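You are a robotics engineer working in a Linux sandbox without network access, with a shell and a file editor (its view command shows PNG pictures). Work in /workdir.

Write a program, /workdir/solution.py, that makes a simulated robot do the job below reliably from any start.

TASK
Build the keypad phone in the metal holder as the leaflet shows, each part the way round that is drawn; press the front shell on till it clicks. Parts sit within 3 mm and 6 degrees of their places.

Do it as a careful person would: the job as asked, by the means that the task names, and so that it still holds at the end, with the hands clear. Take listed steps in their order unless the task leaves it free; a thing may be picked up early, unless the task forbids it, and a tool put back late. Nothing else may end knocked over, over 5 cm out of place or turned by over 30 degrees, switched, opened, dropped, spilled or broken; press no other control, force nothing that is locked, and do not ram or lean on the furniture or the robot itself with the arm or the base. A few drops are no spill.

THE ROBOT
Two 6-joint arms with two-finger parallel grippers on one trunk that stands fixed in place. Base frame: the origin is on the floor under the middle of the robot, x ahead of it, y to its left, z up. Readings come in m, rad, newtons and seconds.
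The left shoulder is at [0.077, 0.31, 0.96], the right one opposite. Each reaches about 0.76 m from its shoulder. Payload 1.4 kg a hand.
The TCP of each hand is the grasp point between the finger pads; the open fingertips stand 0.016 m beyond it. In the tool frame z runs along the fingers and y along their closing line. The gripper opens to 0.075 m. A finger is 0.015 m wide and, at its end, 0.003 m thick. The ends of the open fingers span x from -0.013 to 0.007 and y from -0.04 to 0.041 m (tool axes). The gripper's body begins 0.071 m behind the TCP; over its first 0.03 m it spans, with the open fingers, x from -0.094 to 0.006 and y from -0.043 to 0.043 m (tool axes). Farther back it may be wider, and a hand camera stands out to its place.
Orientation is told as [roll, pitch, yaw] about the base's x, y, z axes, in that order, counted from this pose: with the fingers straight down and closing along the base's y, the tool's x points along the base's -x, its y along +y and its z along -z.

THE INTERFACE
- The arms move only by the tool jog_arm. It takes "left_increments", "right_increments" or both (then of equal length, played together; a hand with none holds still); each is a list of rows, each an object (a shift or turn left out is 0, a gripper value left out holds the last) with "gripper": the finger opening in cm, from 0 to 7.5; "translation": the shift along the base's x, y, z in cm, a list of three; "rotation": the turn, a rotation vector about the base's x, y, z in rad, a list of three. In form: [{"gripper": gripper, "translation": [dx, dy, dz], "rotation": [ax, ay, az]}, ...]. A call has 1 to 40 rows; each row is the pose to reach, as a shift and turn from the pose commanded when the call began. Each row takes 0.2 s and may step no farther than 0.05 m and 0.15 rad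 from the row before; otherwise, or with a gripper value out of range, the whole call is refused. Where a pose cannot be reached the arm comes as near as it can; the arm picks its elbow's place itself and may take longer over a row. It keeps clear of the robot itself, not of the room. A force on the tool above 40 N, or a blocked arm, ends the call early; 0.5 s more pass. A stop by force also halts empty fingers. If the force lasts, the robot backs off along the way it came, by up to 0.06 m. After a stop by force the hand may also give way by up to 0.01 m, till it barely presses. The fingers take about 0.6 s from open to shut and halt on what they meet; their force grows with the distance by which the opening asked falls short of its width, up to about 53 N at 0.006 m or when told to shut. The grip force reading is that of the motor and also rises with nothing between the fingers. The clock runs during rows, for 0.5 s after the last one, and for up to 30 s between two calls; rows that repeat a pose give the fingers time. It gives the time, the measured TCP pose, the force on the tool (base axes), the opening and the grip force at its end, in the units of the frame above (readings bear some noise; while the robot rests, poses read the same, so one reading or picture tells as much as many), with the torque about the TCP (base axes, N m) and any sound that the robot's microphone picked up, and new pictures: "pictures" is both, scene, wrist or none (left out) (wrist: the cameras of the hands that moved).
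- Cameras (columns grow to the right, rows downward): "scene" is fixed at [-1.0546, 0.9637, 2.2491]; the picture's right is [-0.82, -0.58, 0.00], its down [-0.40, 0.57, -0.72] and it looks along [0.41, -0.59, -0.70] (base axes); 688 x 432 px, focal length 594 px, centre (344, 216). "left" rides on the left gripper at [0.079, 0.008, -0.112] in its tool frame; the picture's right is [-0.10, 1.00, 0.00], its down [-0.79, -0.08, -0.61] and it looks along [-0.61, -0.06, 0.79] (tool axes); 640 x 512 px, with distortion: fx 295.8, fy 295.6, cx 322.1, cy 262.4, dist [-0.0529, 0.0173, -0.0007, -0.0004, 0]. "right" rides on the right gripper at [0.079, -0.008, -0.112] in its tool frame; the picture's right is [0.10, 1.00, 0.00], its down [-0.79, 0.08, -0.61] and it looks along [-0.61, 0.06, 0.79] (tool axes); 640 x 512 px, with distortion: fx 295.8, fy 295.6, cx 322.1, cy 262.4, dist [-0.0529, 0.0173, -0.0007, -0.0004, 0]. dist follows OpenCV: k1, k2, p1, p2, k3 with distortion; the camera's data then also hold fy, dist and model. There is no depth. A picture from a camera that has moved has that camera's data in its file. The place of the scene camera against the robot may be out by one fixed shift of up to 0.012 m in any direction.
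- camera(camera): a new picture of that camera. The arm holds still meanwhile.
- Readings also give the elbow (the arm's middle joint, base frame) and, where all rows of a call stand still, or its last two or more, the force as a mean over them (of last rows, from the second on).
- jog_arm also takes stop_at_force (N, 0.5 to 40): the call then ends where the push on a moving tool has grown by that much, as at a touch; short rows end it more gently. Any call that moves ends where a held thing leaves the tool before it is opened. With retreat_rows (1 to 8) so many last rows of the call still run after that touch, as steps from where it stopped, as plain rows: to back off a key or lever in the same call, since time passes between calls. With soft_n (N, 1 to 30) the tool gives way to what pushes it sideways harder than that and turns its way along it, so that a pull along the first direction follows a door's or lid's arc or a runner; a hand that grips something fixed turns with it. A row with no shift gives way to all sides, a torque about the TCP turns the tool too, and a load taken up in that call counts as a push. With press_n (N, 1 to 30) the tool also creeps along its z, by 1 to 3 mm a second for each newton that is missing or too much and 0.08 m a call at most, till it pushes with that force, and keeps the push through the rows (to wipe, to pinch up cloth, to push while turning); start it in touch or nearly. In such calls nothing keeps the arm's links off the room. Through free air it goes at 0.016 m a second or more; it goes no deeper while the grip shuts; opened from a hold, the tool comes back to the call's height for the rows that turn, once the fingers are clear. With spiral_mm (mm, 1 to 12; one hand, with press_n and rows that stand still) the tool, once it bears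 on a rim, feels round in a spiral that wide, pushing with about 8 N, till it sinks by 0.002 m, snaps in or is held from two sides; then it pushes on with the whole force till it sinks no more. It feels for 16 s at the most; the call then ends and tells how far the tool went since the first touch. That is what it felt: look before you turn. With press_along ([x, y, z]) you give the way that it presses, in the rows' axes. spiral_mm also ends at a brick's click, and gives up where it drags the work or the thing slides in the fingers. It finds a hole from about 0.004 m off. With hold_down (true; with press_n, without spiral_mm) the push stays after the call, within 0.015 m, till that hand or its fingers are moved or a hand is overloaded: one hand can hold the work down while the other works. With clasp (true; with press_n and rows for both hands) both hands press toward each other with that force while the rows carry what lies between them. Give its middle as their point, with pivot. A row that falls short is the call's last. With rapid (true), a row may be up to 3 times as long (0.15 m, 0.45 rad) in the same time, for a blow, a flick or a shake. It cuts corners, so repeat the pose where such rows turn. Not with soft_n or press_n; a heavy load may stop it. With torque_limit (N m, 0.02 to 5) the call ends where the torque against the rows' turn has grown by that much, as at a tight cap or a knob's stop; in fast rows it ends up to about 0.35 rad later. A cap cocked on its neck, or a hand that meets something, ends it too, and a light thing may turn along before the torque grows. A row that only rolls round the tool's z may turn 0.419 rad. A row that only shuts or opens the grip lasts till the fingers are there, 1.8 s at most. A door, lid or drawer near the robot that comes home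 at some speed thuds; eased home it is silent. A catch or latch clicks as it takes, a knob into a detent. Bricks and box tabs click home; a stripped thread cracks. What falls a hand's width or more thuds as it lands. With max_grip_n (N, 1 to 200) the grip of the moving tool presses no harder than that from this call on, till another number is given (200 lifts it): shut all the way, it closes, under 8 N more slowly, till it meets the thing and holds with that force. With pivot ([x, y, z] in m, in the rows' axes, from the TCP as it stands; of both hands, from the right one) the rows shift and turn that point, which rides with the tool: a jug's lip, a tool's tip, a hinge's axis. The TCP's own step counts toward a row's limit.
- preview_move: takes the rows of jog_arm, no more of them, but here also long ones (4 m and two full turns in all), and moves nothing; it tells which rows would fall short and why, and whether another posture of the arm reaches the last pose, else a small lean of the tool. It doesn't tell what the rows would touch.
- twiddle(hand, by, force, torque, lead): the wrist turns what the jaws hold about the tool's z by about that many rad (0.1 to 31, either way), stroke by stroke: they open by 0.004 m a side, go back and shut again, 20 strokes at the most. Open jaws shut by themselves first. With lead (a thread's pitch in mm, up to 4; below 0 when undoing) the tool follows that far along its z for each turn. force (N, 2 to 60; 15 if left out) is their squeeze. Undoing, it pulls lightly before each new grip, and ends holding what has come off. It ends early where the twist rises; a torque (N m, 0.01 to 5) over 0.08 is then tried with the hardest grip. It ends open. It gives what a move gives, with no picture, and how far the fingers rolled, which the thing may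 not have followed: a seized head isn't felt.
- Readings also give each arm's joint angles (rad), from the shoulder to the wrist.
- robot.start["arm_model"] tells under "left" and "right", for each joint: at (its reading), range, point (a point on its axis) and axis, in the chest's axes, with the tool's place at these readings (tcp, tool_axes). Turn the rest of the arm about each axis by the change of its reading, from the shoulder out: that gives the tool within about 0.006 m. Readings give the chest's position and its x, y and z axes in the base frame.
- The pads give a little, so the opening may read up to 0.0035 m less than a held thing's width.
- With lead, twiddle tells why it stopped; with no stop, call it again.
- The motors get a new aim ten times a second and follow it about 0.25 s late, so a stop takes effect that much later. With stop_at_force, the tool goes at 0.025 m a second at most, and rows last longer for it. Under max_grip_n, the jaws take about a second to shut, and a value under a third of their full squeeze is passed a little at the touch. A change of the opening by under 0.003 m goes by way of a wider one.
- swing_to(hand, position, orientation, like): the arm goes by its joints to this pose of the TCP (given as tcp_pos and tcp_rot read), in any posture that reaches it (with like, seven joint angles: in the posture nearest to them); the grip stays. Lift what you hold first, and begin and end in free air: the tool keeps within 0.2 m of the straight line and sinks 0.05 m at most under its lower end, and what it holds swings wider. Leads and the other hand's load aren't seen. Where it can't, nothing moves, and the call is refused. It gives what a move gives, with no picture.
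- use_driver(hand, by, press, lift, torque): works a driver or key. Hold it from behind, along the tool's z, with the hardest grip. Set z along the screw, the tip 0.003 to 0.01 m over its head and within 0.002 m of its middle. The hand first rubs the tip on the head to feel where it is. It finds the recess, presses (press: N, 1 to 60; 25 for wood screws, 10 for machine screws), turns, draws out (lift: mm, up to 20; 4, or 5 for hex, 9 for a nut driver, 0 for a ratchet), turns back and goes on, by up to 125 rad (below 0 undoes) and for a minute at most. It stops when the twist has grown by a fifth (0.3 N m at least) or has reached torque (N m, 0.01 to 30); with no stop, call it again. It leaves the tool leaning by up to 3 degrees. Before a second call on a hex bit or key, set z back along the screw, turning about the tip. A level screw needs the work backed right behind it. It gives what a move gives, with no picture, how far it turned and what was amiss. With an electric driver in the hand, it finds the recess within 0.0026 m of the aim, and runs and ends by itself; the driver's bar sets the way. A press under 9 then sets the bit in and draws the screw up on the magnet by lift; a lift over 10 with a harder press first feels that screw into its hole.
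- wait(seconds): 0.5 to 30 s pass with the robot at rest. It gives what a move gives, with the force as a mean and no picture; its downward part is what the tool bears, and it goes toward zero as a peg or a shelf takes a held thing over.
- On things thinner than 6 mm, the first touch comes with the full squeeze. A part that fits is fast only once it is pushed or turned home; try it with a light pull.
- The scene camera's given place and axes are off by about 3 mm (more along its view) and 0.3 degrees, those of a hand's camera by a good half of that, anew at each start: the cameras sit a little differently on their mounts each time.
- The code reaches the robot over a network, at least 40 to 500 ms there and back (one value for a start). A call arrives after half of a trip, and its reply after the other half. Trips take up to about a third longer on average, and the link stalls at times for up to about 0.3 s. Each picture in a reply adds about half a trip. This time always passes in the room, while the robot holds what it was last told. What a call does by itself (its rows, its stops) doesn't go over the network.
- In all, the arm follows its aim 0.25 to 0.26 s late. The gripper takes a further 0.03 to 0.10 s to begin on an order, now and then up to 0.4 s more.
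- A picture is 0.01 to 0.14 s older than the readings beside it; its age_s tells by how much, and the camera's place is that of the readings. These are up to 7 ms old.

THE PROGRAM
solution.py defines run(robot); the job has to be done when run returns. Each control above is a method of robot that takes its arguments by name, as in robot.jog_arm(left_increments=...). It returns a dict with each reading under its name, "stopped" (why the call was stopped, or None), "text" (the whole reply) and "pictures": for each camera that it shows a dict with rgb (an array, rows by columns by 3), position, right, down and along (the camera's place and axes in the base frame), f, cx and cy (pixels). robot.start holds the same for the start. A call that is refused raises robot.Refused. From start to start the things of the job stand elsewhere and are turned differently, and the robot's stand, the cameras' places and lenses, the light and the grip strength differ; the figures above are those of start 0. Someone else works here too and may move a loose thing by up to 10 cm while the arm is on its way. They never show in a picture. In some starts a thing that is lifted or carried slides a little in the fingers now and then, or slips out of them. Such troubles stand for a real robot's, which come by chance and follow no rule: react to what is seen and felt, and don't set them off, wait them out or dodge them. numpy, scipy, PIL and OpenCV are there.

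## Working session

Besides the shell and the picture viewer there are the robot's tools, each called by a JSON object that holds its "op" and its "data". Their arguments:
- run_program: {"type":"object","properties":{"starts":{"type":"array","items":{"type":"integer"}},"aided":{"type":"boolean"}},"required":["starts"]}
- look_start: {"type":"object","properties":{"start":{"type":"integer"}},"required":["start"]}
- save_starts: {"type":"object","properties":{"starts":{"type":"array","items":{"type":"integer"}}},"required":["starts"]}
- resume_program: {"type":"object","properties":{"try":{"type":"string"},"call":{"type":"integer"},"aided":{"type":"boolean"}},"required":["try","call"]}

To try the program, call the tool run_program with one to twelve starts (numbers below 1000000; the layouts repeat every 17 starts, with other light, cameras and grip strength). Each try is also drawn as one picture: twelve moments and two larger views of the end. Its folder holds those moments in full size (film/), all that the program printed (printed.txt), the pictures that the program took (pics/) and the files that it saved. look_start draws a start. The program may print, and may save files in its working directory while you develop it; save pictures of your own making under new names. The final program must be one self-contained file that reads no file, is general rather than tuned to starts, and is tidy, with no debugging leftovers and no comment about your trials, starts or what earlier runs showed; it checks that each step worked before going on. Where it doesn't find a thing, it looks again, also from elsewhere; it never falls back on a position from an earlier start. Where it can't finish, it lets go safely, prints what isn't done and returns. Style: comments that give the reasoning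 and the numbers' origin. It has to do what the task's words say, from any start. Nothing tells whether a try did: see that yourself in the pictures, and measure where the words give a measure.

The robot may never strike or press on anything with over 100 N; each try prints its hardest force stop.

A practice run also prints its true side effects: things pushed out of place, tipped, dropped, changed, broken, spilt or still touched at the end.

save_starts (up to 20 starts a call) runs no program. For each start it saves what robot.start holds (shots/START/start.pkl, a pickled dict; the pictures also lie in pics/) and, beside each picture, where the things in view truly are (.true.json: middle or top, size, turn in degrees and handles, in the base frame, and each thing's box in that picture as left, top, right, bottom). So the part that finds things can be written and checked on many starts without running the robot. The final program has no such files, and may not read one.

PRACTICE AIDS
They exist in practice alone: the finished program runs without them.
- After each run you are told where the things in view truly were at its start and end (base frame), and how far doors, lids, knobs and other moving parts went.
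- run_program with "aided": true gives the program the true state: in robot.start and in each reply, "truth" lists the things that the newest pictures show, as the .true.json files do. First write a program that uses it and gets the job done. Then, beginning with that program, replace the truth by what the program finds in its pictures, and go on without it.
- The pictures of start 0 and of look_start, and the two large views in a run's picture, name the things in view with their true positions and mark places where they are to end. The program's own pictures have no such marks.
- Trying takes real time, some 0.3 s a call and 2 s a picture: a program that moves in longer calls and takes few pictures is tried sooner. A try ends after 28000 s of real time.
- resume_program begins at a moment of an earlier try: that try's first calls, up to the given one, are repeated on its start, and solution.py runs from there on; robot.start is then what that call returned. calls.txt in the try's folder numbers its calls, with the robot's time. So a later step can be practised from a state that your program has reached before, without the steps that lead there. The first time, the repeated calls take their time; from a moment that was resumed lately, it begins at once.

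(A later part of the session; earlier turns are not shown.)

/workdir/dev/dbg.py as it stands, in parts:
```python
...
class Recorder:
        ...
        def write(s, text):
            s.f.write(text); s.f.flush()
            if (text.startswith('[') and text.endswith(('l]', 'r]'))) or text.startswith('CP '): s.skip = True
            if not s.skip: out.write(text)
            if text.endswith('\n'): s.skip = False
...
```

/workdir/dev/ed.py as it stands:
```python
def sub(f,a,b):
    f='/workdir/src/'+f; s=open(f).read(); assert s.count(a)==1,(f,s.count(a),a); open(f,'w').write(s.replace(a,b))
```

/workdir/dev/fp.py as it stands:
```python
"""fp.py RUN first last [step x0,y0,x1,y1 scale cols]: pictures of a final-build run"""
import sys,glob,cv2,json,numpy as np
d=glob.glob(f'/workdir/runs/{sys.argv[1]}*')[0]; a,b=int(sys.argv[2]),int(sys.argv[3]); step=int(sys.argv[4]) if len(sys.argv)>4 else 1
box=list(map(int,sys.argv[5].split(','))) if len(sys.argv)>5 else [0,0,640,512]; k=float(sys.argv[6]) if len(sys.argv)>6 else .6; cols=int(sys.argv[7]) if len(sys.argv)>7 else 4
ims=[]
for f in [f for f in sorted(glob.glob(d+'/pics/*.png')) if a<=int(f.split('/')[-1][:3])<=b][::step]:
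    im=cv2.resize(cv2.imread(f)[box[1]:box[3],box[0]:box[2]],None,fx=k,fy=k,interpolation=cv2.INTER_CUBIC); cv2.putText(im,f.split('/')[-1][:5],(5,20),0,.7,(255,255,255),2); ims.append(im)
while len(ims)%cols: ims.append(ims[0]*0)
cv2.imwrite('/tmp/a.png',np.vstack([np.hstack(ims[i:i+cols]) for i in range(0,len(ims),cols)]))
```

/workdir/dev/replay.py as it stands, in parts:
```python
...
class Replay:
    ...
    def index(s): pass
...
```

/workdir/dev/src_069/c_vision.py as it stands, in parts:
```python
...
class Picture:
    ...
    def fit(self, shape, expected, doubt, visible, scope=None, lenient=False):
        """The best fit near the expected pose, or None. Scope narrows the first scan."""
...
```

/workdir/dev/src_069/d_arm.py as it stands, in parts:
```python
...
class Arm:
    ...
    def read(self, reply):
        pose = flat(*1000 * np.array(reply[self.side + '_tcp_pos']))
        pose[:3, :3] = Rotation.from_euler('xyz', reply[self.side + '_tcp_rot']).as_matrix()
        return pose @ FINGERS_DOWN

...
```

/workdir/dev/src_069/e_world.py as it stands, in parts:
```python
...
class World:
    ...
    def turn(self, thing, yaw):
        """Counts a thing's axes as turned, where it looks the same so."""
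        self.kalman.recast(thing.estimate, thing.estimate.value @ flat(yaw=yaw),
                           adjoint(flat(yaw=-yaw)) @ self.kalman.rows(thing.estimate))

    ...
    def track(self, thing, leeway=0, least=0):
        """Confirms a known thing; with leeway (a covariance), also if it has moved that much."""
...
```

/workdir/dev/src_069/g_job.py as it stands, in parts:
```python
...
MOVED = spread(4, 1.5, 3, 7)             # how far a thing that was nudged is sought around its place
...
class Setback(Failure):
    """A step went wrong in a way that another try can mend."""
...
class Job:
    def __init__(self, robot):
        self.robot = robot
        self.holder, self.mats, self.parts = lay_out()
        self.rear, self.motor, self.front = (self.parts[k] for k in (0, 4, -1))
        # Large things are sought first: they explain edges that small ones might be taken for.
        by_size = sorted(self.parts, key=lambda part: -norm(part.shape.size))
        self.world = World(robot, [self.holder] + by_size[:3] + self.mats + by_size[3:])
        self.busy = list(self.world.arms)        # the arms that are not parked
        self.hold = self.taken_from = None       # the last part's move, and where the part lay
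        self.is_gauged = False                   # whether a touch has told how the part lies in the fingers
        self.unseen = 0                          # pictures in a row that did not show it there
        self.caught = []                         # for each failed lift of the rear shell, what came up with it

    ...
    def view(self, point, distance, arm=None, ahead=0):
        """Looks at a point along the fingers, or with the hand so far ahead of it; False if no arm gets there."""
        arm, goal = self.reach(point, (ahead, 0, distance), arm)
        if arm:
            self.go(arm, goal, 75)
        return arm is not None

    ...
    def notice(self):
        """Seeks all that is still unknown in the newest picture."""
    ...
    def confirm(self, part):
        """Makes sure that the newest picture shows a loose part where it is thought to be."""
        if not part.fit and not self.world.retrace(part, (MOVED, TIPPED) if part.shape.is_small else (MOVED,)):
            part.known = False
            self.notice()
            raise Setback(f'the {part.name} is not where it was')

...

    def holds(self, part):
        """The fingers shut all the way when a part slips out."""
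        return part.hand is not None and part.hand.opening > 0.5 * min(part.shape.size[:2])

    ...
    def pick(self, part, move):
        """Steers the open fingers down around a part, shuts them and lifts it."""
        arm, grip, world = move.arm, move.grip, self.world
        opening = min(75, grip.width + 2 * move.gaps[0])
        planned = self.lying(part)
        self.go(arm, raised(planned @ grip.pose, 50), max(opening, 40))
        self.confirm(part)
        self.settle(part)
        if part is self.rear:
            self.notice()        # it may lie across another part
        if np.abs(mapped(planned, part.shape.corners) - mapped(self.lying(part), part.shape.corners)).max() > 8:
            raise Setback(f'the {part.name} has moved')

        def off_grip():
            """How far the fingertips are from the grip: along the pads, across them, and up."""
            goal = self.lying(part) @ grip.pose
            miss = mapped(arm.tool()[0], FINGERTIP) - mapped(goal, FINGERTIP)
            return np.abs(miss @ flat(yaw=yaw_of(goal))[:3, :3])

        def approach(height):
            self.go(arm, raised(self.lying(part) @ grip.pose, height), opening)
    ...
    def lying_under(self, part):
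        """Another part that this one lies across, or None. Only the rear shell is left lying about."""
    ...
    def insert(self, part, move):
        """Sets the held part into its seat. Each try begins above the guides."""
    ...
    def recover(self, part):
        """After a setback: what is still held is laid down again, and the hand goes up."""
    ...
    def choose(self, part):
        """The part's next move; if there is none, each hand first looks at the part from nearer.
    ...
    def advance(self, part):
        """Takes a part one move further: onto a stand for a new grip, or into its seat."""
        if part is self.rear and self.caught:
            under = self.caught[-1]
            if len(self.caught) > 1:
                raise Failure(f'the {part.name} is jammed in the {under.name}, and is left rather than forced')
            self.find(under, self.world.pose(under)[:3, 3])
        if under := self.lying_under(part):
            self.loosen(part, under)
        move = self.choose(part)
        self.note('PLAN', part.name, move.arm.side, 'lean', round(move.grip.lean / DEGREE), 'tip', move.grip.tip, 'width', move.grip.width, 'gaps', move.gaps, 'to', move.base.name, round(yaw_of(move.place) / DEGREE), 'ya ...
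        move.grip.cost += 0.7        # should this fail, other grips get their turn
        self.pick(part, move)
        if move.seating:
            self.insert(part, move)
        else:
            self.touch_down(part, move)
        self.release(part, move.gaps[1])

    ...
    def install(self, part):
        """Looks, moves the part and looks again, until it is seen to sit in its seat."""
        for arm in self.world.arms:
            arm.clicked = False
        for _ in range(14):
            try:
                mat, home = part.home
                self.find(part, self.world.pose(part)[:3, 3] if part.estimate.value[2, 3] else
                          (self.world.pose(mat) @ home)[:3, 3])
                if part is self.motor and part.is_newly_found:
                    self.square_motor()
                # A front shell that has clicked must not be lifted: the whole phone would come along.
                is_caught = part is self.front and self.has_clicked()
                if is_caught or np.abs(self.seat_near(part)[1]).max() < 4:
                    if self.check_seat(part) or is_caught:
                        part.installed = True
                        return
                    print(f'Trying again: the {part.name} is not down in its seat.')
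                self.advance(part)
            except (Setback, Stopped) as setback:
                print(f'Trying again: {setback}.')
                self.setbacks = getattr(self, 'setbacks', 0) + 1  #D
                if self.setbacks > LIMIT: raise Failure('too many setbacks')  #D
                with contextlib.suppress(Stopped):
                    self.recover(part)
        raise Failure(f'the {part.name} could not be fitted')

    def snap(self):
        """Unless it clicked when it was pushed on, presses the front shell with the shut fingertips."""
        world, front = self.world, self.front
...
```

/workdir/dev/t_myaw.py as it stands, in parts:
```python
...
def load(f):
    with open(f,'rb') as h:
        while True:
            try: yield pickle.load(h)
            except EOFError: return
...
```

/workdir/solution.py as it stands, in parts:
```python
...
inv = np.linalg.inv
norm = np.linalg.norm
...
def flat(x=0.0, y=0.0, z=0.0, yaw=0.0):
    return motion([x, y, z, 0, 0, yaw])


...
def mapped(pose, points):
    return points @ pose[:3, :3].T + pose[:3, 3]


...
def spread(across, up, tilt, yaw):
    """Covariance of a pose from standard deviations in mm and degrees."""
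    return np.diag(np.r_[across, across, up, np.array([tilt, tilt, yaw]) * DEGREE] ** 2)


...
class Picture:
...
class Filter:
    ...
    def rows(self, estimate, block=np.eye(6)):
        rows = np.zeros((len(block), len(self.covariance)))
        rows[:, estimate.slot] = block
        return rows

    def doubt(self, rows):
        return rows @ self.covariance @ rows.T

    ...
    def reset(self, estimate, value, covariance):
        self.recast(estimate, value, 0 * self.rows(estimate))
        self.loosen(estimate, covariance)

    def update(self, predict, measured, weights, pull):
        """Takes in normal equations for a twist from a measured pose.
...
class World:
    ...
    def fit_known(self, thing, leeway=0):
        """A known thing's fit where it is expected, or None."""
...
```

```bash
cd /workdir; sed -n 20,261p src/e_world.py | grep -v '#D'
```

```text
        self.things = things
        for thing in things:
            thing.estimate = self.kalman.add(np.eye(4), np.eye(6))
        self.arm = self.picture = None       # the newest picture, and whose it is

    def locate(self, thing):
        pose, rows = thing.estimate.value, self.kalman.rows(thing.estimate)
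        if thing.hand is None:
            return pose, rows
        tool, tool_rows = thing.hand.tool()
        return tool @ pose, rows + adjoint(inv(pose)) @ tool_rows

    def pose(self, thing):
        return self.locate(thing)[0]

    def relative(self, base, thing):
        """A thing's pose and rows in the axes of a (pose, rows) pair."""
        pose, rows = self.locate(thing)
        pose = inv(base[0]) @ pose
        return pose, rows - adjoint(inv(pose)) @ base[1]

    def hand_over(self, thing, hand):
        """From now on the thing moves with this hand; with None, it stays where it is."""
        self.kalman.recast(thing.estimate, *(self.relative(hand.tool(), thing) if hand else self.locate(thing)))
        thing.hand = hand

    def turn(self, thing, yaw):
        """Counts a thing's axes as turned, where it looks the same so."""
        self.kalman.recast(thing.estimate, thing.estimate.value @ flat(yaw=yaw),
                           adjoint(flat(yaw=-yaw)) @ self.kalman.rows(thing.estimate))

    def centre(self, part, grip):
        """Closing fingers push a part into their middle and turn it flat against them."""
        into_part = adjoint(inv(part.estimate.value))
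        self.kalman.loosen(part.estimate, into_part @ np.diag([0.5, 3, 0.4, 0.05, 0.015, 0.1]) ** 2 @ into_part.T)
        squeeze = into_part @ np.diag([50, 0.15, 50, 0.015, 1, 0.008]) ** 2 @ into_part.T
        self.kalman.update(lambda: (part.estimate.value, self.kalman.rows(part.estimate)),
                           inv(grip), inv(squeeze), np.zeros(6))

    def pin(self, thing, base, place, play):
        """Takes in that a thing is at a place on a base, within a play (a covariance)."""
        self.kalman.update(lambda: self.relative(self.locate(base), thing), place, inv(play), np.zeros(6))

    def neighbours(self, pose, distance, but):
        return [thing for thing in self.things if thing.known and thing is not but and
                norm((self.pose(thing) - pose)[:2, 3]) < distance + norm(thing.shape.size[:2]) / 2]

    def visibility(self, thing, pose, alone=False):
        """A function that tells which of the thing's edge points the newest picture shows."""
        camera, shape = self.arm.camera()[0], thing.shape
        screens = [(gripper_solids(self.arm.opening), self.arm.mount.value, 1.5), (BEAM, camera, 1.5)]
        for other in () if alone else self.neighbours(camera @ pose, norm(shape.size[:2]) / 2 + 50, thing):
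            screens.append((other.shape.solids, inv(self.pose(other)) @ camera, 0.4))

        def visible(pose):
            points = mapped(pose, shape.points)
            shown = shape.facing(inv(pose)[:3, 3]) & self.picture.covers(points)
            points *= 1 - 2 / norm(points, axis=1, keepdims=True)    # clear of what it lies on
            for solids, frame, margin in screens:
                shown[shown] = ~hidden(solids, frame[:3, 3], mapped(frame, points[shown]), margin)
            return np.flatnonzero(shown)
        return visible

    def fit_floor(self, shape, pose):
        """The errors of a fit that no number of edge points averages away."""
        distance, size = norm(pose[:3, 3]), norm(shape.size[:2])
        blur = 0.25 * distance / self.picture.focal[0]
        ray = pose[:3, 3] @ pose[:3, :3] / distance
        floor = np.diag([blur] * 3 + [2.5 * blur / size] * 3) ** 2
        # A small thing's size in the picture errs alike every time, so it tells little of its distance.
        floor[:3, :3] += np.outer(ray, ray) * ((1.5 + (45 / size) ** 2) * blur * distance / size) ** 2
        return floor

    def take_in(self, fit, shape, predict):
        soften = inv(np.eye(6) + fit.weights @ self.fit_floor(shape, fit.pose))
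        self.kalman.update(predict, fit.pose, soften @ fit.weights, soften @ fit.pull)

    def fit_known(self, thing, leeway=0):
        """A known thing's fit where it is expected, or None."""
        expected, rows = self.relative(self.arm.camera(), thing)
        if norm(expected[:3, 3]) > 330 + thing.shape.size[1]:
            return None
        doubt = self.kalman.doubt(rows) + leeway
        held = thing.hand is not None        # then it lies in the fingers' shadow
        search = expected, doubt + self.fit_floor(thing.shape, expected), self.visibility(thing, expected)
        fit = self.picture.fit(thing.shape, *search, lenient=held)
        if thing.shape.in_glare and (share := fit.share if fit else 0) < 0.8:
            glaring = self.picture.fit(thing.shape.in_glare, *search, lenient=held)
            if glaring and glaring.share > max(share, 0.7):      # the outline alone has up to 0.7 of the edges
                fit = glaring
        if not fit or len(fit.found) < 10 or fit.cost > 25:
            return None
        # The fewer edges there are to check, the more of them must be found.
        if fit.share < (0.35 if held else 0.45 if len(fit.found) > 80 else 0.58):
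            return None
        # Sought more than some 9 mm around, a few edges may fit anything.
        return fit if np.trace(doubt[:2, :2]) < 2 * 3 ** 2 or self.plausible(thing, fit) else None

    def track(self, thing, leeway=0, least=0):
        """Confirms a known thing; with leeway (a covariance), also if it has moved that much."""
        fit = self.fit_known(thing, leeway)
        if not fit or fit.share < least:
            return False
        self.kalman.loosen(thing.estimate, leeway)
        self.take_in(fit, thing.shape, lambda: self.relative(self.arm.camera(), thing))
        thing.fit = fit
        return True

    def retrace(self, thing, leeways, least=0):
        """Confirms a thing with that leeway which gives the best fit."""
        fits = [(fit.merit, k) for k, leeway in enumerate(leeways) if (fit := self.fit_known(thing, leeway))]
        return bool(fits) and self.track(thing, leeways[max(fits)[1]], least)

    def agree(self, fits, a, b):
        """Whether two things' fits lie to each other as their estimates do."""
        pose, rows = self.relative(self.locate(a), b)
        doubt = self.kalman.doubt(rows)
        for thing, carry in ((a, adjoint(inv(pose))), (b, np.eye(6))):
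            fit = fits[thing]
            blur = inv(fit.weights + inv(spread(30, 30, 10, 10))) + self.fit_floor(thing.shape, fit.pose)
            doubt = doubt + carry @ blur @ carry.T
        error = twist(inv(fits[a].pose @ pose) @ fits[b].pose)
        return error @ inv(doubt) @ error < 30       # chance exceeds this once in 25000 with six unknowns

    def track_all(self):
        """Gives how many of the large things in view are confirmed, less how many are not."""
        things = [thing for thing in self.things if thing.known and thing.hand in (None, self.arm)]
        fits = {thing: fit for thing in things if (fit := self.fit_known(thing))}
        # The first fit pins the camera down for the others. A thing that was moved
        # would mislead, so it is the clearest of those that most others agree with.
        ranks = {a: (sum(self.agree(fits, a, b) for b in fits), fits[a].merit) for a in fits}
        balance = 0
        for thing in sorted(things, key=lambda thing: ranks.get(thing, (0, 0)), reverse=True):
            pose = self.relative(self.arm.camera(), thing)[0]
            if self.track(thing):
                balance += not thing.shape.is_small
            elif norm(pose[:3, 3]) < 300 and len(self.visibility(thing, pose)(pose)) > 80:
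                balance -= not thing.shape.is_small
        return balance

    def look(self, arm):
        """Takes in the picture that came with the arm's last move."""
        self.arm, self.picture = arm, Picture(arm.reply['pictures'][arm.side])
        for thing in self.things:
            thing.fit = None
        if self.track_all() < -1:        # then it is the arm that is misjudged
            for thing in self.things:
                thing.fit = None
            self.kalman.loosen(arm.errors, ARM_ERRORS / 2)
            self.track_all()

    def calibrate(self):
        """The open fingers in the picture tell how the camera sits on the hand."""
        mount, shape = self.arm.mount, fingers_shape(self.arm.opening)

        def predict():
            return inv(mount.value), -adjoint(mount.value) @ self.kalman.rows(mount)
        expected, rows = predict()
        doubt = self.kalman.doubt(rows) + self.fit_floor(shape, expected)
        fit = self.picture.fit(shape, expected, doubt, lambda pose: np.arange(len(shape.points)))
        if fit and fit.share > 0.7:
            self.take_in(fit, shape, predict)

    def plausible(self, thing, fit):
        """Whether a fit is good enough to take for the thing, found anew."""
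        shape = thing.shape
        facing = shape.facing(inv(fit.pose)[:3, 3])
        facing, found = (np.bincount(shape.group[which], minlength=len(shape.groups)) for which in (facing, fit.found))
        needed = np.minimum(10, 0.3 * facing)

        def colours(points):
            return sample(self.picture.log, self.picture.project(mapped(fit.pose, points)))

        def colour(points):
            return np.median(colours(points), 0)

        if thing.name == 'holder':       # with its strip covered, a bare other end tells the way round
            turned = fit.pose @ flat(yaw=math.pi)
            in_view = (shape.group[self.visibility(thing, turned)(turned)] == 1).mean() > 0.1
            if in_view and np.abs(np.diff(colours(np.array([(x, 73, 0) for x in range(-22, 23, 4)])))).max() < 0.3:
                needed[1:] = 0, 16
        if (min(fit.shares.values()) < 0.4 or (found < needed).any()
                or len(fit.shown) < min(90, 0.55 * facing.sum()) or fit.cost > 20):
            return False
        if shape.is_small:
            # Any clutter gives so short an outline some edges: the mark and the colour must fit too.
            marks = fit.shown[shape.group[fit.shown] == 1]
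            around, within = (colour(shape.points[marks] + out * shape.outward[marks]) for out in (1, -1.4))
            if thing.name == 'motor' and np.diff(within - around).min() < 0.08:
                return False             # its mark is blue, unlike the holder's screws
            return fit.share + fit.shares.get('mark', 0) > 1.45 and norm(np.diff(around) + shape.tint) < 0.3
        if thing.name == 'keypad':       # the mended phone has the same keys in a green shell
            if colour(np.array([(x, y, 4) for x in (-22.5, 22.5) for y in range(-20, 21, 5)])) @ CUES['green'] > 0.2:
                return False
        return fit.share > 0.68

    def seek(self, thing, within=lambda pose: True):
        """Searches the whole of the newest picture for a thing."""
        camera, camera_rows = self.arm.camera()
        shape, picture = thing.shape, self.picture
        blocked = np.zeros(picture.rgb.shape[:2], np.float32)
        for side in (-1, 1):
            finger = np.r_[FINGER_POINTS, [(x, y, -60) for x in (9, -60) for y in (0, 26)]]
            finger = (finger + [0, self.arm.opening / 2, 0]) * [1, side, 1]
            pixels = picture.project(mapped(inv(self.arm.mount.value), finger))
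            cv2.fillConvexPoly(blocked, cv2.convexHull(pixels.astype(np.int32)), 1)
        blocked = cv2.dilate(blocked, np.ones((7, 7)))
        prior = spread(15, *thing.lying, 15)
        best = None
        for pose in filter(within, picture.proposals(shape, camera, thing.height, blocked)):
            fits = []
            # An outline looks the same either way round, so both ways compete.
            for yaw in (0, math.pi) if shape.turns == 1 else (0,):
                expected = inv(camera) @ pose @ flat(yaw=yaw)
                unsure = self.kalman.doubt(adjoint(inv(expected)) @ camera_rows)
                # The proposal is where the picture shows the thing, whatever its distance.
                ray = expected[:3, 3] @ expected[:3, :3] / norm(expected[:3, 3])
                scope = spread(0.4 + norm(shape.size) / 80, 0.1, thing.lying[1] / 2, 3)
                scope[:3, :3] += np.outer(ray, ray) * (thing.lying[0] ** 2 + unsure[2, 2]) / 2
                scope[3:5, 3:5] += unsure[3:5, 3:5]
                # A small part may lie higher than expected, on what would otherwise hide it.
                visible = self.visibility(thing, expected, alone=shape.is_small)
                fits.append(picture.fit(shape, expected, prior + unsure, visible, scope))
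            fit = max(filter(None, fits), key=lambda fit: fit.merit, default=None)
            # Of a part that the picture's border or a finger cuts, a corner would fit several ways round.
            whole = fit and (shape.size[0] > 80 or len(self.visibility(thing, fit.pose, alone=True)(fit.pose))
                             > 0.85 * shape.facing(inv(fit.pose)[:3, 3]).sum())
            if whole and self.plausible(thing, fit) and (best is None or fit.merit > best.merit):
                best = fit
            if best and best.share > 0.85 and len(best.found) > 90:
                break
        if best is None:
            return False
        found = camera @ best.pose
        self.kalman.reset(thing.estimate, flat(*found[:2, 3], thing.height, yaw_of(found)), prior)
        thing.known = thing.is_newly_found = True
        thing.hand, thing.fit = None, best
        self.take_in(best, shape, lambda: self.relative(self.arm.camera(), thing))
        return True
```

```bash
cd /workdir; python dev/fp.py 070_start178 126 150 1 120,20,520,340 0.55 7; grep -n "def front_shape" -A32 src/b_shapes.py
```

```text
116:def front_shape():
117-    shape = Shape(52, 122, 12.8)
118-    shape.block(rectangle(0, 0, 51.9, 121.9, 4), 0, 12.8, 'red')
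119-    shape.ring(rectangle(0, 22.15, 31.9, 34.8), 12.8, 'red', TOP, 'screen window', hole=True)
120-    shape.ring(rectangle(0, -29.1, 34.3, 44.2), 12.8, 'red', TOP, 'key window', hole=True)
121-    shape.ring(rectangle(0, 49.45, 12.1, 1.9), 12.8, 'red', MARK, 'outline', hole=True)     # the slot
122-    return shape.finish()
123-
124-
125-def board_shape():
126-    shape = Shape(40.7, 110.6, 1.25)
127-    for z, kind in ((1.25, TOP), (0, FOOT)):     # the stretches that are free of guides
128-        for s in (-1, 1):
129-            for a, b in ((-42, -17), (8, 31)):
130-                shape.line((s * 20.35, a, z), (s * 20.35, b, z), (s, 0, 0), 'green', kind, 'outline')
131-            shape.line((s * 11, 55.3, z), (s * 19, 55.3, z), (0, 1, 0), 'green', kind, 'outline')
132-        shape.line((-7, -55.3, z), (7, -55.3, z), (0, -1, 0), 'green', kind, 'outline')
133-    shape.ring(rectangle(0, 21.1, 26.2, 30.25), 1.25, 'green', MARK, 'outline', hole=True)     # the shield
134-    for column, row in itertools.product((-1, 0, 1), range(6)):
135-        shape.ring(circle(10.9 * column, -9.36 - 7.51 * row, 2.2, 6), 1.25, 'red', MARK, 'dots')
136-    shape.solids = [prism(rectangle(0, 0, 40.7, 110.6), 0, 1.25),
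137-                    prism(rectangle(0, 49.5, 16, 9), 1.25, 2.8)]
138-    return shape.finish()
139-
140-
141-def battery_shape():
142-    shape = Shape(36, 52, 6.7)
143-    shape.ring(rectangle(0, -2.7, 36.15, 47), 6.7, 'blue', TOP, 'outline', skip=1)
144-    shape.ring(rectangle(0, 0, 36.15, 52.4), 0, 'blue', FOOT, 'outline')
145-    shape.line((-18, 20.8, 6.7), (18, 20.8, 6.7), (0, 1, 0), 'blue', MARK, 'strip')
146-    shape.ring(rectangle(0, 23.5, 36.15, 5.4), 6.7, 'light', MARK, 'strip', skip=3)
147-    for x in (4.03, 9.06, 14.09):
148-        shape.ring(rectangle(x, 23.6, 3.2, 3.5), 6.7, 'yellow', MARK, 'strip')
```

View /tmp/a.png

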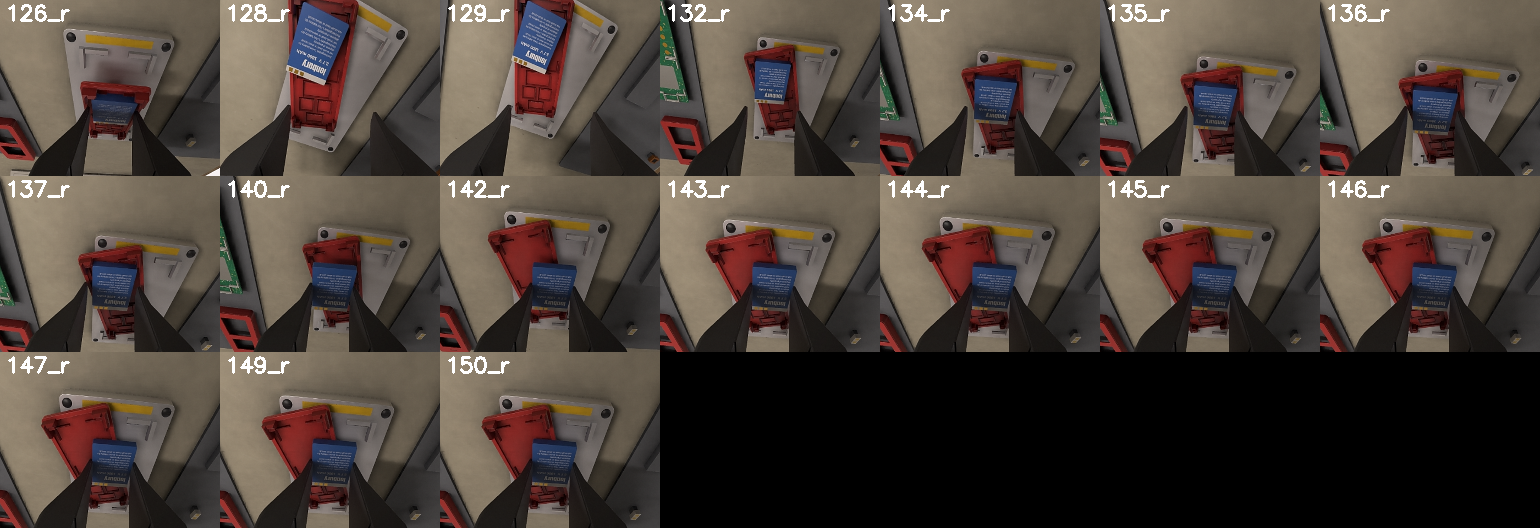

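```bash
cd /workdir; cat > /tmp/e.py <<'E'
import sys; sys.path.insert(0,'dev')
from ed import sub
f='src/g_job.py'
sub(f,"""        self.rear, self.motor, self.front = (self.parts[k] for k in (0, 4, -1))
""","""        self.rear, self.battery, self.motor, self.front = (self.parts[k] for k in (0, 1, 4, -1))
""")
sub(f,"""    def holds(self, part):
""","""    def check_way_round(self, part):
        \"\"\"From afar the front shell's two windows are much alike, so from near both ways round compete again.\"\"\"
        share = part.fit.share
        self.world.turn(part, math.pi)
        if self.world.track(part, MOVED, max(0.68, share + 0.08)):
            raise Setback(f'the {part.name} lies the other way round')
        self.world.turn(part, math.pi)

    def holds(self, part):
""")
sub(f,"""            self.notice()        # it may lie across another part
""","""            self.notice()        # it may lie across another part
        if part is self.front:
            self.check_way_round(part)
""")
sub(f,"""                print(f'Trying again: {setback}.')
                with contextlib.suppress(Stopped):
                    self.recover(part)
""","""                print(f'Trying again: {setback}.')
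                was_held = self.holds(part)
                with contextlib.suppress(Stopped):
                    self.recover(part)
                # Fingers that open in the empty rear shell can lift it out of the holder; so it is checked anew.
                if part is self.battery and was_held and not part.hand and not self.lying_under(self.rear):
                    self.rear.installed = False
                    self.install(self.rear)
""")
E
python /tmp/e.py; ls -t dev/*.py | head -12; cat dev/t_inner.py | head -40; ls -d *070_start184* */070_start184* 2>/dev/null; cat dev/fp.py | head -12; f=$(ls -t dev/t_*.py | head -3); for x in $f; do echo "== $x"; head -45 $x; done
```

```text
dev/t_inner.py
dev/final_069.py
dev/main.py
dev/dbg.py
dev/t_rep.py
dev/t_glare.py
dev/x_lost.py
dev/t_153.py
dev/t_tilt.py
dev/fp.py
dev/x_roll.py
dev/x_motor.py
"""for each run: the newest near view in which the open rear shell shows its blue battery (just before the board covers it)"""
import sys,glob,cv2,json,numpy as np
H={0:(505,-20),9:(505,-20),16:(505,-20),1:(505,80),2:(405,-70),4:(405,30),15:(405,30),5:(455,-20),6:(405,80),12:(405,80),7:(455,130),8:(455,-70),10:(405,130),11:(405,-20),13:(355,30),14:(355,-20)}
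ims=[]
for s in map(int,sys.argv[2:]):
    d=f'/workdir/runs/{sys.argv[1]}_start{s}'; hx,hy=H[s%17]; best=None
    for f in sorted(glob.glob(d+'/pics/*_left.png')+glob.glob(d+'/pics/*_right.png'),key=lambda f:int(f.split('/')[-1].split('_')[0])):
        c=json.load(open(f[:-4]+'.json')); R=np.array([c['right'],c['down'],c['along']]); p=1000*np.array(c['position'])
        def px(x):
            v=R@(np.array(x)-p); return np.array([c['cx'],c['cy']])+c['f']*v[:2]/v[2],np.linalg.norm(v)
        u,dist=px((hx+30,hy,757))
        if not(165<dist<215 and abs(u[0]-322)<70 and 120<u[1]<215): continue
        im=cv2.imread(f).astype(int); b=px((hx-24,hy,757))[0].astype(int)
        w=im[max(0,b[1]-25):b[1]+25,b[0]-25:b[0]+25]
        if w.size and ((w[...,0]>1.35*w[...,2]+5)&(w[...,0]>w[...,1]+10)).mean()>.2: best=f,u.astype(int)
    f,u=best; im=cv2.imread(f)[max(0,u[1]-95):,u[0]-75:u[0]+75][:170]; im=cv2.resize(im,None,fx=2.6,fy=2.6,interpolation=cv2.INTER_CUBIC)
    cv2.putText(im,f'{s} {f.split("/")[-1][:5]}',(5,20),0,.7,(255,255,255),2); ims.append(im)
while len(ims)%4: ims.append(ims[0]*0)
cv2.imwrite('/tmp/a.png',np.vstack([np.hstack(ims[i:i+4]) for i in range(0,len(ims),4)]))
runs/070_start184
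"""fp.py RUN first last [step x0,y0,x1,y1 scale cols]: pictures of a final-build run"""
import sys,glob,cv2,json,numpy as np
d=glob.glob(f'/workdir/runs/{sys.argv[1]}*')[0]; a,b=int(sys.argv[2]),int(sys.argv[3]); step=int(sys.argv[4]) if len(sys.argv)>4 else 1
box=list(map(int,sys.argv[5].split(','))) if len(sys.argv)>5 else [0,0,640,512]; k=float(sys.argv[6]) if len(sys.argv)>6 else .6; cols=int(sys.argv[7]) if len(sys.argv)>7 else 4
ims=[]
for f in [f for f in sorted(glob.glob(d+'/pics/*.png')) if a<=int(f.split('/')[-1][:3])<=b][::step]:
    im=cv2.resize(cv2.imread(f)[box[1]:box[3],box[0]:box[2]],None,fx=k,fy=k,interpolation=cv2.INTER_CUBIC); cv2.putText(im,f.split('/')[-1][:5],(5,20),0,.7,(255,255,255),2); ims.append(im)
while len(ims)%cols: ims.append(ims[0]*0)
cv2.imwrite('/tmp/a.png',np.vstack([np.hstack(ims[i:i+cols]) for i in range(0,len(ims),cols)]))
== dev/t_inner.py
"""for each run: the newest near view in which the open rear shell shows its blue battery (just before the board covers it)"""
import sys,glob,cv2,json,numpy as np
H={0:(505,-20),9:(505,-20),16:(505,-20),1:(505,80),2:(405,-70),4:(405,30),15:(405,30),5:(455,-20),6:(405,80),12:(405,80),7:(455,130),8:(455,-70),10:(405,130),11:(405,-20),13:(355,30),14:(355,-20)}
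ims=[]
for s in map(int,sys.argv[2:]):
    d=f'/workdir/runs/{sys.argv[1]}_start{s}'; hx,hy=H[s%17]; best=None
    for f in sorted(glob.glob(d+'/pics/*_left.png')+glob.glob(d+'/pics/*_right.png'),key=lambda f:int(f.split('/')[-1].split('_')[0])):
        c=json.load(open(f[:-4]+'.json')); R=np.array([c['right'],c['down'],c['along']]); p=1000*np.array(c['position'])
        def px(x):
            v=R@(np.array(x)-p); return np.array([c['cx'],c['cy']])+c['f']*v[:2]/v[2],np.linalg.norm(v)
        u,dist=px((hx+30,hy,757))
        if not(165<dist<215 and abs(u[0]-322)<70 and 120<u[1]<215): continue
        im=cv2.imread(f).astype(int); b=px((hx-24,hy,757))[0].astype(int)
        w=im[max(0,b[1]-25):b[1]+25,b[0]-25:b[0]+25]
        if w.size and ((w[...,0]>1.35*w[...,2]+5)&(w[...,0]>w[...,1]+10)).mean()>.2: best=f,u.astype(int)
    f,u=best; im=cv2.imread(f)[max(0,u[1]-95):,u[0]-75:u[0]+75][:170]; im=cv2.resize(im,None,fx=2.6,fy=2.6,interpolation=cv2.INTER_CUBIC)
    cv2.putText(im,f'{s} {f.split("/")[-1][:5]}',(5,20),0,.7,(255,255,255),2); ims.append(im)
while len(ims)%4: ims.append(ims[0]*0)
cv2.imwrite('/tmp/a.png',np.vstack([np.hstack(ims[i:i+4]) for i in range(0,len(ims),4)]))
== dev/t_rep.py
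# feeds a recorded debug run's replies to the current sources, as far as the calls agree
from replay import *; import dbg
r=Replay(sys.argv[1]); r.start['pictures']=r.start['pictures']
dbg.checkpoint=lambda *a:None; dbg.LIMIT=30
if len(sys.argv)>2: exec(open(sys.argv[2]).read(),dbg.__dict__)
try: dbg._run(r)
except End as e: print('END',e,r.n)
== dev/t_glare.py
from replay import *; import dbg; from dbg import *
from multiprocessing import Pool
cv2.setNumThreads(1)
A=speaker_shape(); B=small_shape((24, 13, 6.8), 2.5, 2, (0.05, 0.05), 'dark', [rectangle(0, 0, 18.7, 8.3, 4)], 'dark')
class R:
    class Refused(Exception): pass
def one(d):
    try: r=Replay(d.split('/')[-1])
    except Exception: return []
    C=[]
    with open(d+'/col.pkl','rb') as f:
        while True:
            try: C.append(pickle.load(f))
            except Exception: break
    rb=R(); rb.start=pickle.load(open('/workdir/shots/0/start.pkl','rb')); job=Job(rb); w=job.world; T={t.name:t for t in w.things}; out=[]
    for c in C:
        if 'loudspeaker' not in c['things'] or (c['n'],c['side']) not in r.files: continue
        pose,held,inst,share=c['things']['loudspeaker']; e=inv(c['cam'])@pose
        if norm(e[:3,3])>185 or inst: continue
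        arm=w.arms[c['side']=='right']; w.arm=arm; arm.opening=c['opening']; arm.mount.value=c['mount']; arm.camera=lambda c=c:(c['cam'],None)
        for t in w.things:
            t.known=t.name in c['things']
            if t.known: t.estimate.value=c['things'][t.name][0]
        w.picture=Picture(dict(c['data'],rgb=cv2.imread(r.files[c['n'],c['side']])[:,:,::-1]))
        doubt=spread(.3,.3,1,.5) if held else spread(.8,.8,1,1); doubt=doubt+w.fit_floor(A,e)
        vis=w.visibility(T['loudspeaker'],e); res=[]
        for S in (A,B):
            f=w.picture.fit(S,e,doubt,vis,lenient=held)
            res+= [f.share,f.merit,f.shares.get('mark',0),norm(twist(inv(e)@f.pose)[:3])] if f else [0,-99,0,9]
        out.append((d.split('/')[-1],c['n'],held,share,*res))
    return out
if __name__=='__main__':
    D=sorted(f[:-8] for f in glob.glob('/workdir/runs/*/col.pkl'))[-60:]
    with Pool(4) as p: O=sum(p.map(one,D,1),[])
    pickle.dump(O,open('/tmp/glare.pkl','wb'))
    M=np.array([o[2:] for o in O],float); win=M[:,7]>M[:,3]
    print(len(M),'pictures; glare look wins in',win.sum())
    for o,b in zip(O,win):
        if b: print(o[:3],np.round(o[3:],2))
    print('others: A share',np.percentile(M[~win,2],[1,5,25,50]),'margin',np.percentile((M[:,3]-M[:,7])[~win],[1,5,25,50]))Traceback (most recent call last):
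  File "/tmp/e.py", line 4, in <module>
    sub(f,"""        self.rear, self.motor, self.front = (self.parts[k] for k in (0, 4, -1))
    ~~~^^^^^^^^^^^^^^^^^^^^^^^^^^^^^^^^^^^^^^^^^^^^^^^^^^^^^^^^^^^^^^^^^^^^^^^^^^^^^^^^^^^^^
    ""","""        self.rear, self.battery, self.motor, self.front = (self.parts[k] for k in (0, 1, 4, -1))
    ^^^^^^^^^^^^^^^^^^^^^^^^^^^^^^^^^^^^^^^^^^^^^^^^^^^^^^^^^^^^^^^^^^^^^^^^^^^^^^^^^^^^^^^^^^^^^^^^^^^^^^^
    """)
    ^^^^
  File "/workdir/dev/ed.py", line 2, in sub
    f='/workdir/src/'+f; s=open(f).read(); assert s.count(a)==1,(f,s.count(a),a); open(f,'w').write(s.replace(a,b))
                           ~~~~^^^
FileNotFoundError: [Errno 2] No such file or directory: '/workdir/src/src/g_job.py'
```

```bash
cd /workdir; sed -i "s#f='src/g_job.py'#f='g_job.py'#" /tmp/e.py && python /tmp/e.py && bash dev/mk.sh final >/dev/null; cat dev/mk.sh; cat > dev/t_way.py <<'E'
from replay import *; import importlib.util
sp=importlib.util.spec_from_file_location('sol','/workdir/solution.py'); S=importlib.util.module_from_spec(sp); sp.loader.exec_module(S)
globals().update({k:v for k,v in S.__dict__.items() if not k.startswith('__')})
from multiprocessing import Pool
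cv2.setNumThreads(1)
class R:
    class Refused(Exception): pass
def one(d):
    try: r=Replay(d.split('/')[-1])
    except Exception: return []
    C=[]
    with open(d+'/col.pkl','rb') as f:
        while True:
            try: C.append(pickle.load(f))
            except Exception: break
    rb=R(); rb.start=pickle.load(open('/workdir/shots/0/start.pkl','rb')); job=Job(rb); w=job.world; T={t.name:t for t in w.things}; out=[]
    F=T['front shell']
    for c in C:
        if 'front shell' not in c['things'] or (c['n'],c['side']) not in r.files: continue
        pose,held,inst,share=c['things']['front shell']; e=inv(c['cam'])@pose
        tool=c['cam']@inv(c['mount']); rel=mapped(inv(pose),tool[:3,3])
        if held or inst or not c['things'].get('keypad',(0,0,0))[2] or not(48<rel[2]<85) or norm(rel[:2])>45: continue
        arm=w.arms[c['side']=='right']; w.arm=arm; arm.opening=c['opening']; arm.mount.value=c['mount']; arm.camera=lambda c=c:(c['cam'],None)
        for t in w.things:
            t.known=t.name in c['things']
            if t.known: t.estimate.value=c['things'][t.name][0]
        w.picture=Picture(dict(c['data'],rgb=cv2.imread(r.files[c['n'],c['side']])[:,:,::-1]))
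        res=[]
        for yaw,lee in ((0,0),(math.pi,MOVED),(math.pi,0),(0,MOVED)):
            x=e@flat(yaw=yaw); w.relative=lambda b,t,x=x:(x,None); w.kalman.doubt=lambda rows:spread(.8,.8,1,1)
            f=w.fit_known(F,lee); res.append(f.share if f else 0)
        out.append((d.split('/')[-1],c['n'],*res))
    return out
if __name__=='__main__':
    D=sorted(f[:-8] for f in glob.glob('/workdir/runs/*/col.pkl'))[-48:]
    with Pool(4) as p: O=sum(p.map(one,D,1),[])
    M=np.array([o[2:] for o in O],float); print(len(M))
    for k in range(4): print(np.round(np.percentile(M[:,k],[0,5,25,50,75,95,100]),2))
    print('false flips',(M[:,1]>=np.maximum(.68,M[:,0]+.08)).sum(),'caught',(M[:,3]>=np.maximum(.68,M[:,2]+.08)).sum())
    print(np.round(np.sort(M[:,0]-M[:,1])[:8],2),np.round(np.sort(M[:,3]-M[:,2])[:8],2))
E
cd dev; timeout 100 python t_way.py
```

```text
#!/bin/bash
# main.py: the clean program; solution.py: the same with debug lines and the recorder
# mk.sh [final | RUN PART [extra.py]]
cd /workdir; cat src/*.py dev/addon.py > dev/dbg.py; cat src/*.py | grep -v '#D$' > dev/main.py
if [ "$1" = final ]; then cp dev/main.py solution.py
elif [ -n "$1" ]; then f=$(ls /workdir/runs/$1*/cp_$2.pkl); sed "s#^RESUME = None#RESUME = '$f'#" dev/dbg.py > solution.py; grep "^CP $(echo $2 | tr _ ' ')" $(dirname $f)/notes.txt; [ -n "$3" ] && cat dev/$3 >> solution.py
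else cp dev/dbg.py solution.py; fi
python -c "import ast;ast.parse(open('solution.py').read());ast.parse(open('dev/main.py').read())"
71
[0.   0.58 0.65 0.81 0.9  0.97 0.99]
[0. 0. 0. 0. 0. 0. 0.]
[0.   0.51 0.58 0.68 0.75 0.79 0.85]
[0.   0.   0.   0.76 0.89 0.97 0.99]
false flips 0 caught 33
[0.   0.51 0.57 0.57 0.59 0.59 0.6  0.6 ] [-0.85 -0.77 -0.74 -0.74 -0.69 -0.69 -0.68 -0.64]
Traceback (most recent call last):
  File "/tmp/e.py", line 23, in <module>
    sub(f,"""                print(f'Trying again: {setback}.')
    ~~~^^^^^^^^^^^^^^^^^^^^^^^^^^^^^^^^^^^^^^^^^^^^^^^^^^^^^^^^
                    with contextlib.suppress(Stopped):
                    ^^^^^^^^^^^^^^^^^^^^^^^^^^^^^^^^^^
    ...<8 lines>...
                        self.install(self.rear)
                        ^^^^^^^^^^^^^^^^^^^^^^^
    """)
    ^^^^
  File "/workdir/dev/ed.py", line 2, in sub
    f='/workdir/src/'+f; s=open(f).read(); assert s.count(a)==1,(f,s.count(a),a); open(f,'w').write(s.replace(a,b))
                                                  ^^^^^^^^^^^^^
AssertionError: ('/workdir/src/g_job.py', 0, "                print(f'Trying again: {setback}.')\n                with contextlib.suppress(Stopped):\n                    self.recover(part)\n")
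```

```bash
cd /workdir; grep -n "Trying again: {setback}" -A4 src/g_job.py; cd dev; sed -i 's/for yaw,lee in ((0,0),(math.pi,MOVED),(math.pi,0),(0,MOVED)):/for yaw,lee in ((0,0),(math.pi,0)):/; s/res.append(f.share if f else 0)/res+=[f.share,f.merit] if f else [0,0]/; s/\[-48:\]/[-70:]/' t_way.py; python - <<'E'
s=open('t_way.py').read(); s=s[:s.index("    for k in range(4)")]+"""    print(np.round(np.sort(M[:,0]-M[:,2]),2)); print(np.round(np.sort(M[:,1]-M[:,3])[:30],2)); print([o for o in O if o[2]-o[4]<0.03])
"""
open('t_way.py','w').write(s)
E
timeout 100 python t_way.py; grep -n "merit" ../src/c_vision.py
```

```text
594:                print(f'Trying again: {setback}.')
595-                self.setbacks = getattr(self, 'setbacks', 0) + 1  #D
596-                if self.setbacks > LIMIT: raise Failure('too many setbacks')  #D
597-                with contextlib.suppress(Stopped):
598-                    self.recover(part)
114
[-0.75 -0.12 -0.06 -0.02 -0.02 -0.01 -0.01  0.    0.    0.01  0.01  0.02  0.02  0.03  0.03  0.04  0.04  0.04  0.04  0.04  0.05  0.05  0.06  0.06  0.07  0.07  0.07  0.07  0.08  0.08  0.08
  0.08  0.08  0.09  0.09  0.09  0.09  0.09  0.09  0.09  0.1   0.1   0.1   0.11  0.11  0.11  0.12  0.12  0.12  0.13  0.13  0.13  0.14  0.14  0.14  0.14  0.14  0.15  0.15  0.16  0.16  0.16
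  0.16  0.16  0.16  0.17  0.17  0.17  0.17  0.17  0.17  0.17  0.17  0.17  0.18  0.18  0.18  0.18  0.18  0.18  0.18  0.18  0.18  0.18  0.18  0.18  0.18  0.18  0.19  0.19  0.19  0.19  0.19
  0.19  0.19  0.19  0.19  0.19  0.2   0.2   0.2   0.21  0.21  0.21  0.22  0.22  0.22  0.24  0.24  0.25  0.28  0.3   0.57  0.67]
[-47.07 -24.73 -10.36  -2.26  -0.11   0.     0.39   2.58   3.1    4.44   4.78   5.3    6.23   6.69   6.88   7.66   8.37   8.77   9.43  10.55  10.74  10.88  13.78  13.83  14.26  14.33  15.03
  17.37  18.    18.39]
[('037_start90', 415, 0.6981132075471698, np.float64(41.86101327907109), 0.6962616822429907, np.float64(41.971378996702164)), ('037_start92', 385, 0, 0, 0.7453703703703703, np.float64(47.06887656341363)), ('045_start214', 261, 0, 0, 0, 0), ('049_start204', 349, 0.677570093457944, np.float64(37.97060795900458), 0.6851851851851852, np.float64(37.577139639645665)), ('054_start320', 302, 0.7804878048780488, np.float64(56.389293213504374), 0.845360824742268, np.float64(66.75277065414821)), ('057_start230', 338, 0.6144578313253012, np.float64(28.399382317347996), 0.6347305389221557, np.float64(17.51596060926025)), ('058_start230', 332, 0.5141509433962265, np.float64(-0.29647062210392017), 0.6342592592592593, np.float64(24.431569021895434)), ('058_start230', 335, 0.7311320754716981, np.float64(48.374488265432646), 0.7407407407407407, np.float64(50.63127190969789)), ('058_start230', 351, 0.5918367346938775, np.float64(22.436724145088967), 0.6082474226804123, np.float64(16.202557810103144)), ('058_start230', 352, 0.6092436974789915, np.float64(25.918356600415255), 0.5932203389830508, np.float64(21.141622875040305)), ('058_start230', 367, 0.5857740585774058, np.float64(20.382303986993673), 0.5732217573221757, np.float64(17.283784696704398)), ('058_start230', 369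, 0.5975609756097561, np.float64(23.88515354623342), 0.5783132530120482, np.float64(19.449541406708533)), ('058_start230', 373, 0.5958333333333333, np.float64(22.811263614105417), 0.5857740585774058, np.float64(20.226291638870823))]
40:        self.merit = len(found) - 0.5 * len(shown) - 0.25 * cost
176:            if fit and (best is None or fit.merit > best.merit):
```

```bash
cd /workdir; cat > /tmp/e.py <<'E'
import sys; sys.path.insert(0,'dev')
from ed import sub
f='g_job.py'
sub(f,"""  #D
                with contextlib.suppress(Stopped):
                    self.recover(part)
""","""  #D
                was_held = self.holds(part)
                with contextlib.suppress(Stopped):
                    self.recover(part)
                # Fingers that open in the empty rear shell can lift it out of the holder, so it is checked anew.
                if part is self.battery and was_held and not part.hand and not self.lying_under(self.rear):
                    self.rear.installed = False
                    self.install(self.rear)
""")
sub(f,"""        share = part.fit.share
        self.world.turn(part, math.pi)
        if self.world.track(part, MOVED, max(0.68, share + 0.08)):
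""","""        self.world.turn(part, math.pi)
        if self.world.track(part, MOVED, part.fit.share + 0.04):         # with that leeway both windows must fit
""")
sub(f,"""        move = self.choose(part)
""","""        if part is self.front and self.view(self.world.pose(part)[:3, 3], 65, ahead=30):
            self.confirm(part)
            self.check_way_round(part)
        move = self.choose(part)
""")
E
python /tmp/e.py && bash dev/mk.sh final && diff dev/final_069.py solution.py; python -m pyflakes solution.py 2>&1 | head; cp solution.py dev/final_071.py; python - <<'E'
import pickle, importlib.util, numpy as np, math
sp=importlib.util.spec_from_file_location('sol','/workdir/solution.py'); S=importlib.util.module_from_spec(sp); sp.loader.exec_module(S)
class R:
    class Refused(Exception): pass
rb=R(); rb.start=pickle.load(open('/workdir/shots/0/start.pkl','rb')); j=S.Job(rb); w=j.world
print(j.battery.name, j.front.name, j.motor.name)
w.kalman.reset(j.front.estimate,S.flat(400,0,760,0.3),S.spread(1,1,1,1)); a=w.pose(j.front).copy(); C=w.kalman.doubt(w.kalman.rows(j.front.estimate))
w.turn(j.front,math.pi); w.turn(j.front,math.pi); print(np.abs(w.pose(j.front)-a).max(), np.abs(w.kalman.doubt(w.kalman.rows(j.front.estimate))-C).max())
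E
```

```text
1448c1448
<         self.rear, self.motor, self.front = (self.parts[k] for k in (0, 4, -1))
---
>         self.rear, self.battery, self.motor, self.front = (self.parts[k] for k in (0, 1, 4, -1))
1588a1589,1595
>     def check_way_round(self, part):
>         """From afar the front shell's two windows are much alike, so from near both ways round compete again."""
>         self.world.turn(part, math.pi)
>         if self.world.track(part, MOVED, part.fit.share + 0.04):         # with that leeway both windows must fit
>             raise Setback(f'the {part.name} lies the other way round')
>         self.world.turn(part, math.pi)
> 
1615a1623,1624
>         if part is self.front:
>             self.check_way_round(part)
1892a1902,1904
>         if part is self.front and self.view(self.world.pose(part)[:3, 3], 65, ahead=30):
>             self.confirm(part)
>             self.check_way_round(part)
1933a1946
>                 was_held = self.holds(part)
1935a1949,1952
>                 # Fingers that open in the empty rear shell can lift it out of the holder, so it is checked anew.
>                 if part is self.battery and was_held and not part.hand and not self.lying_under(self.rear):
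>                     self.rear.installed = False
>                     self.install(self.rear)
python3.13: No module named pyflakes
battery front shell motor
2.220446049250313e-16 0.0
```

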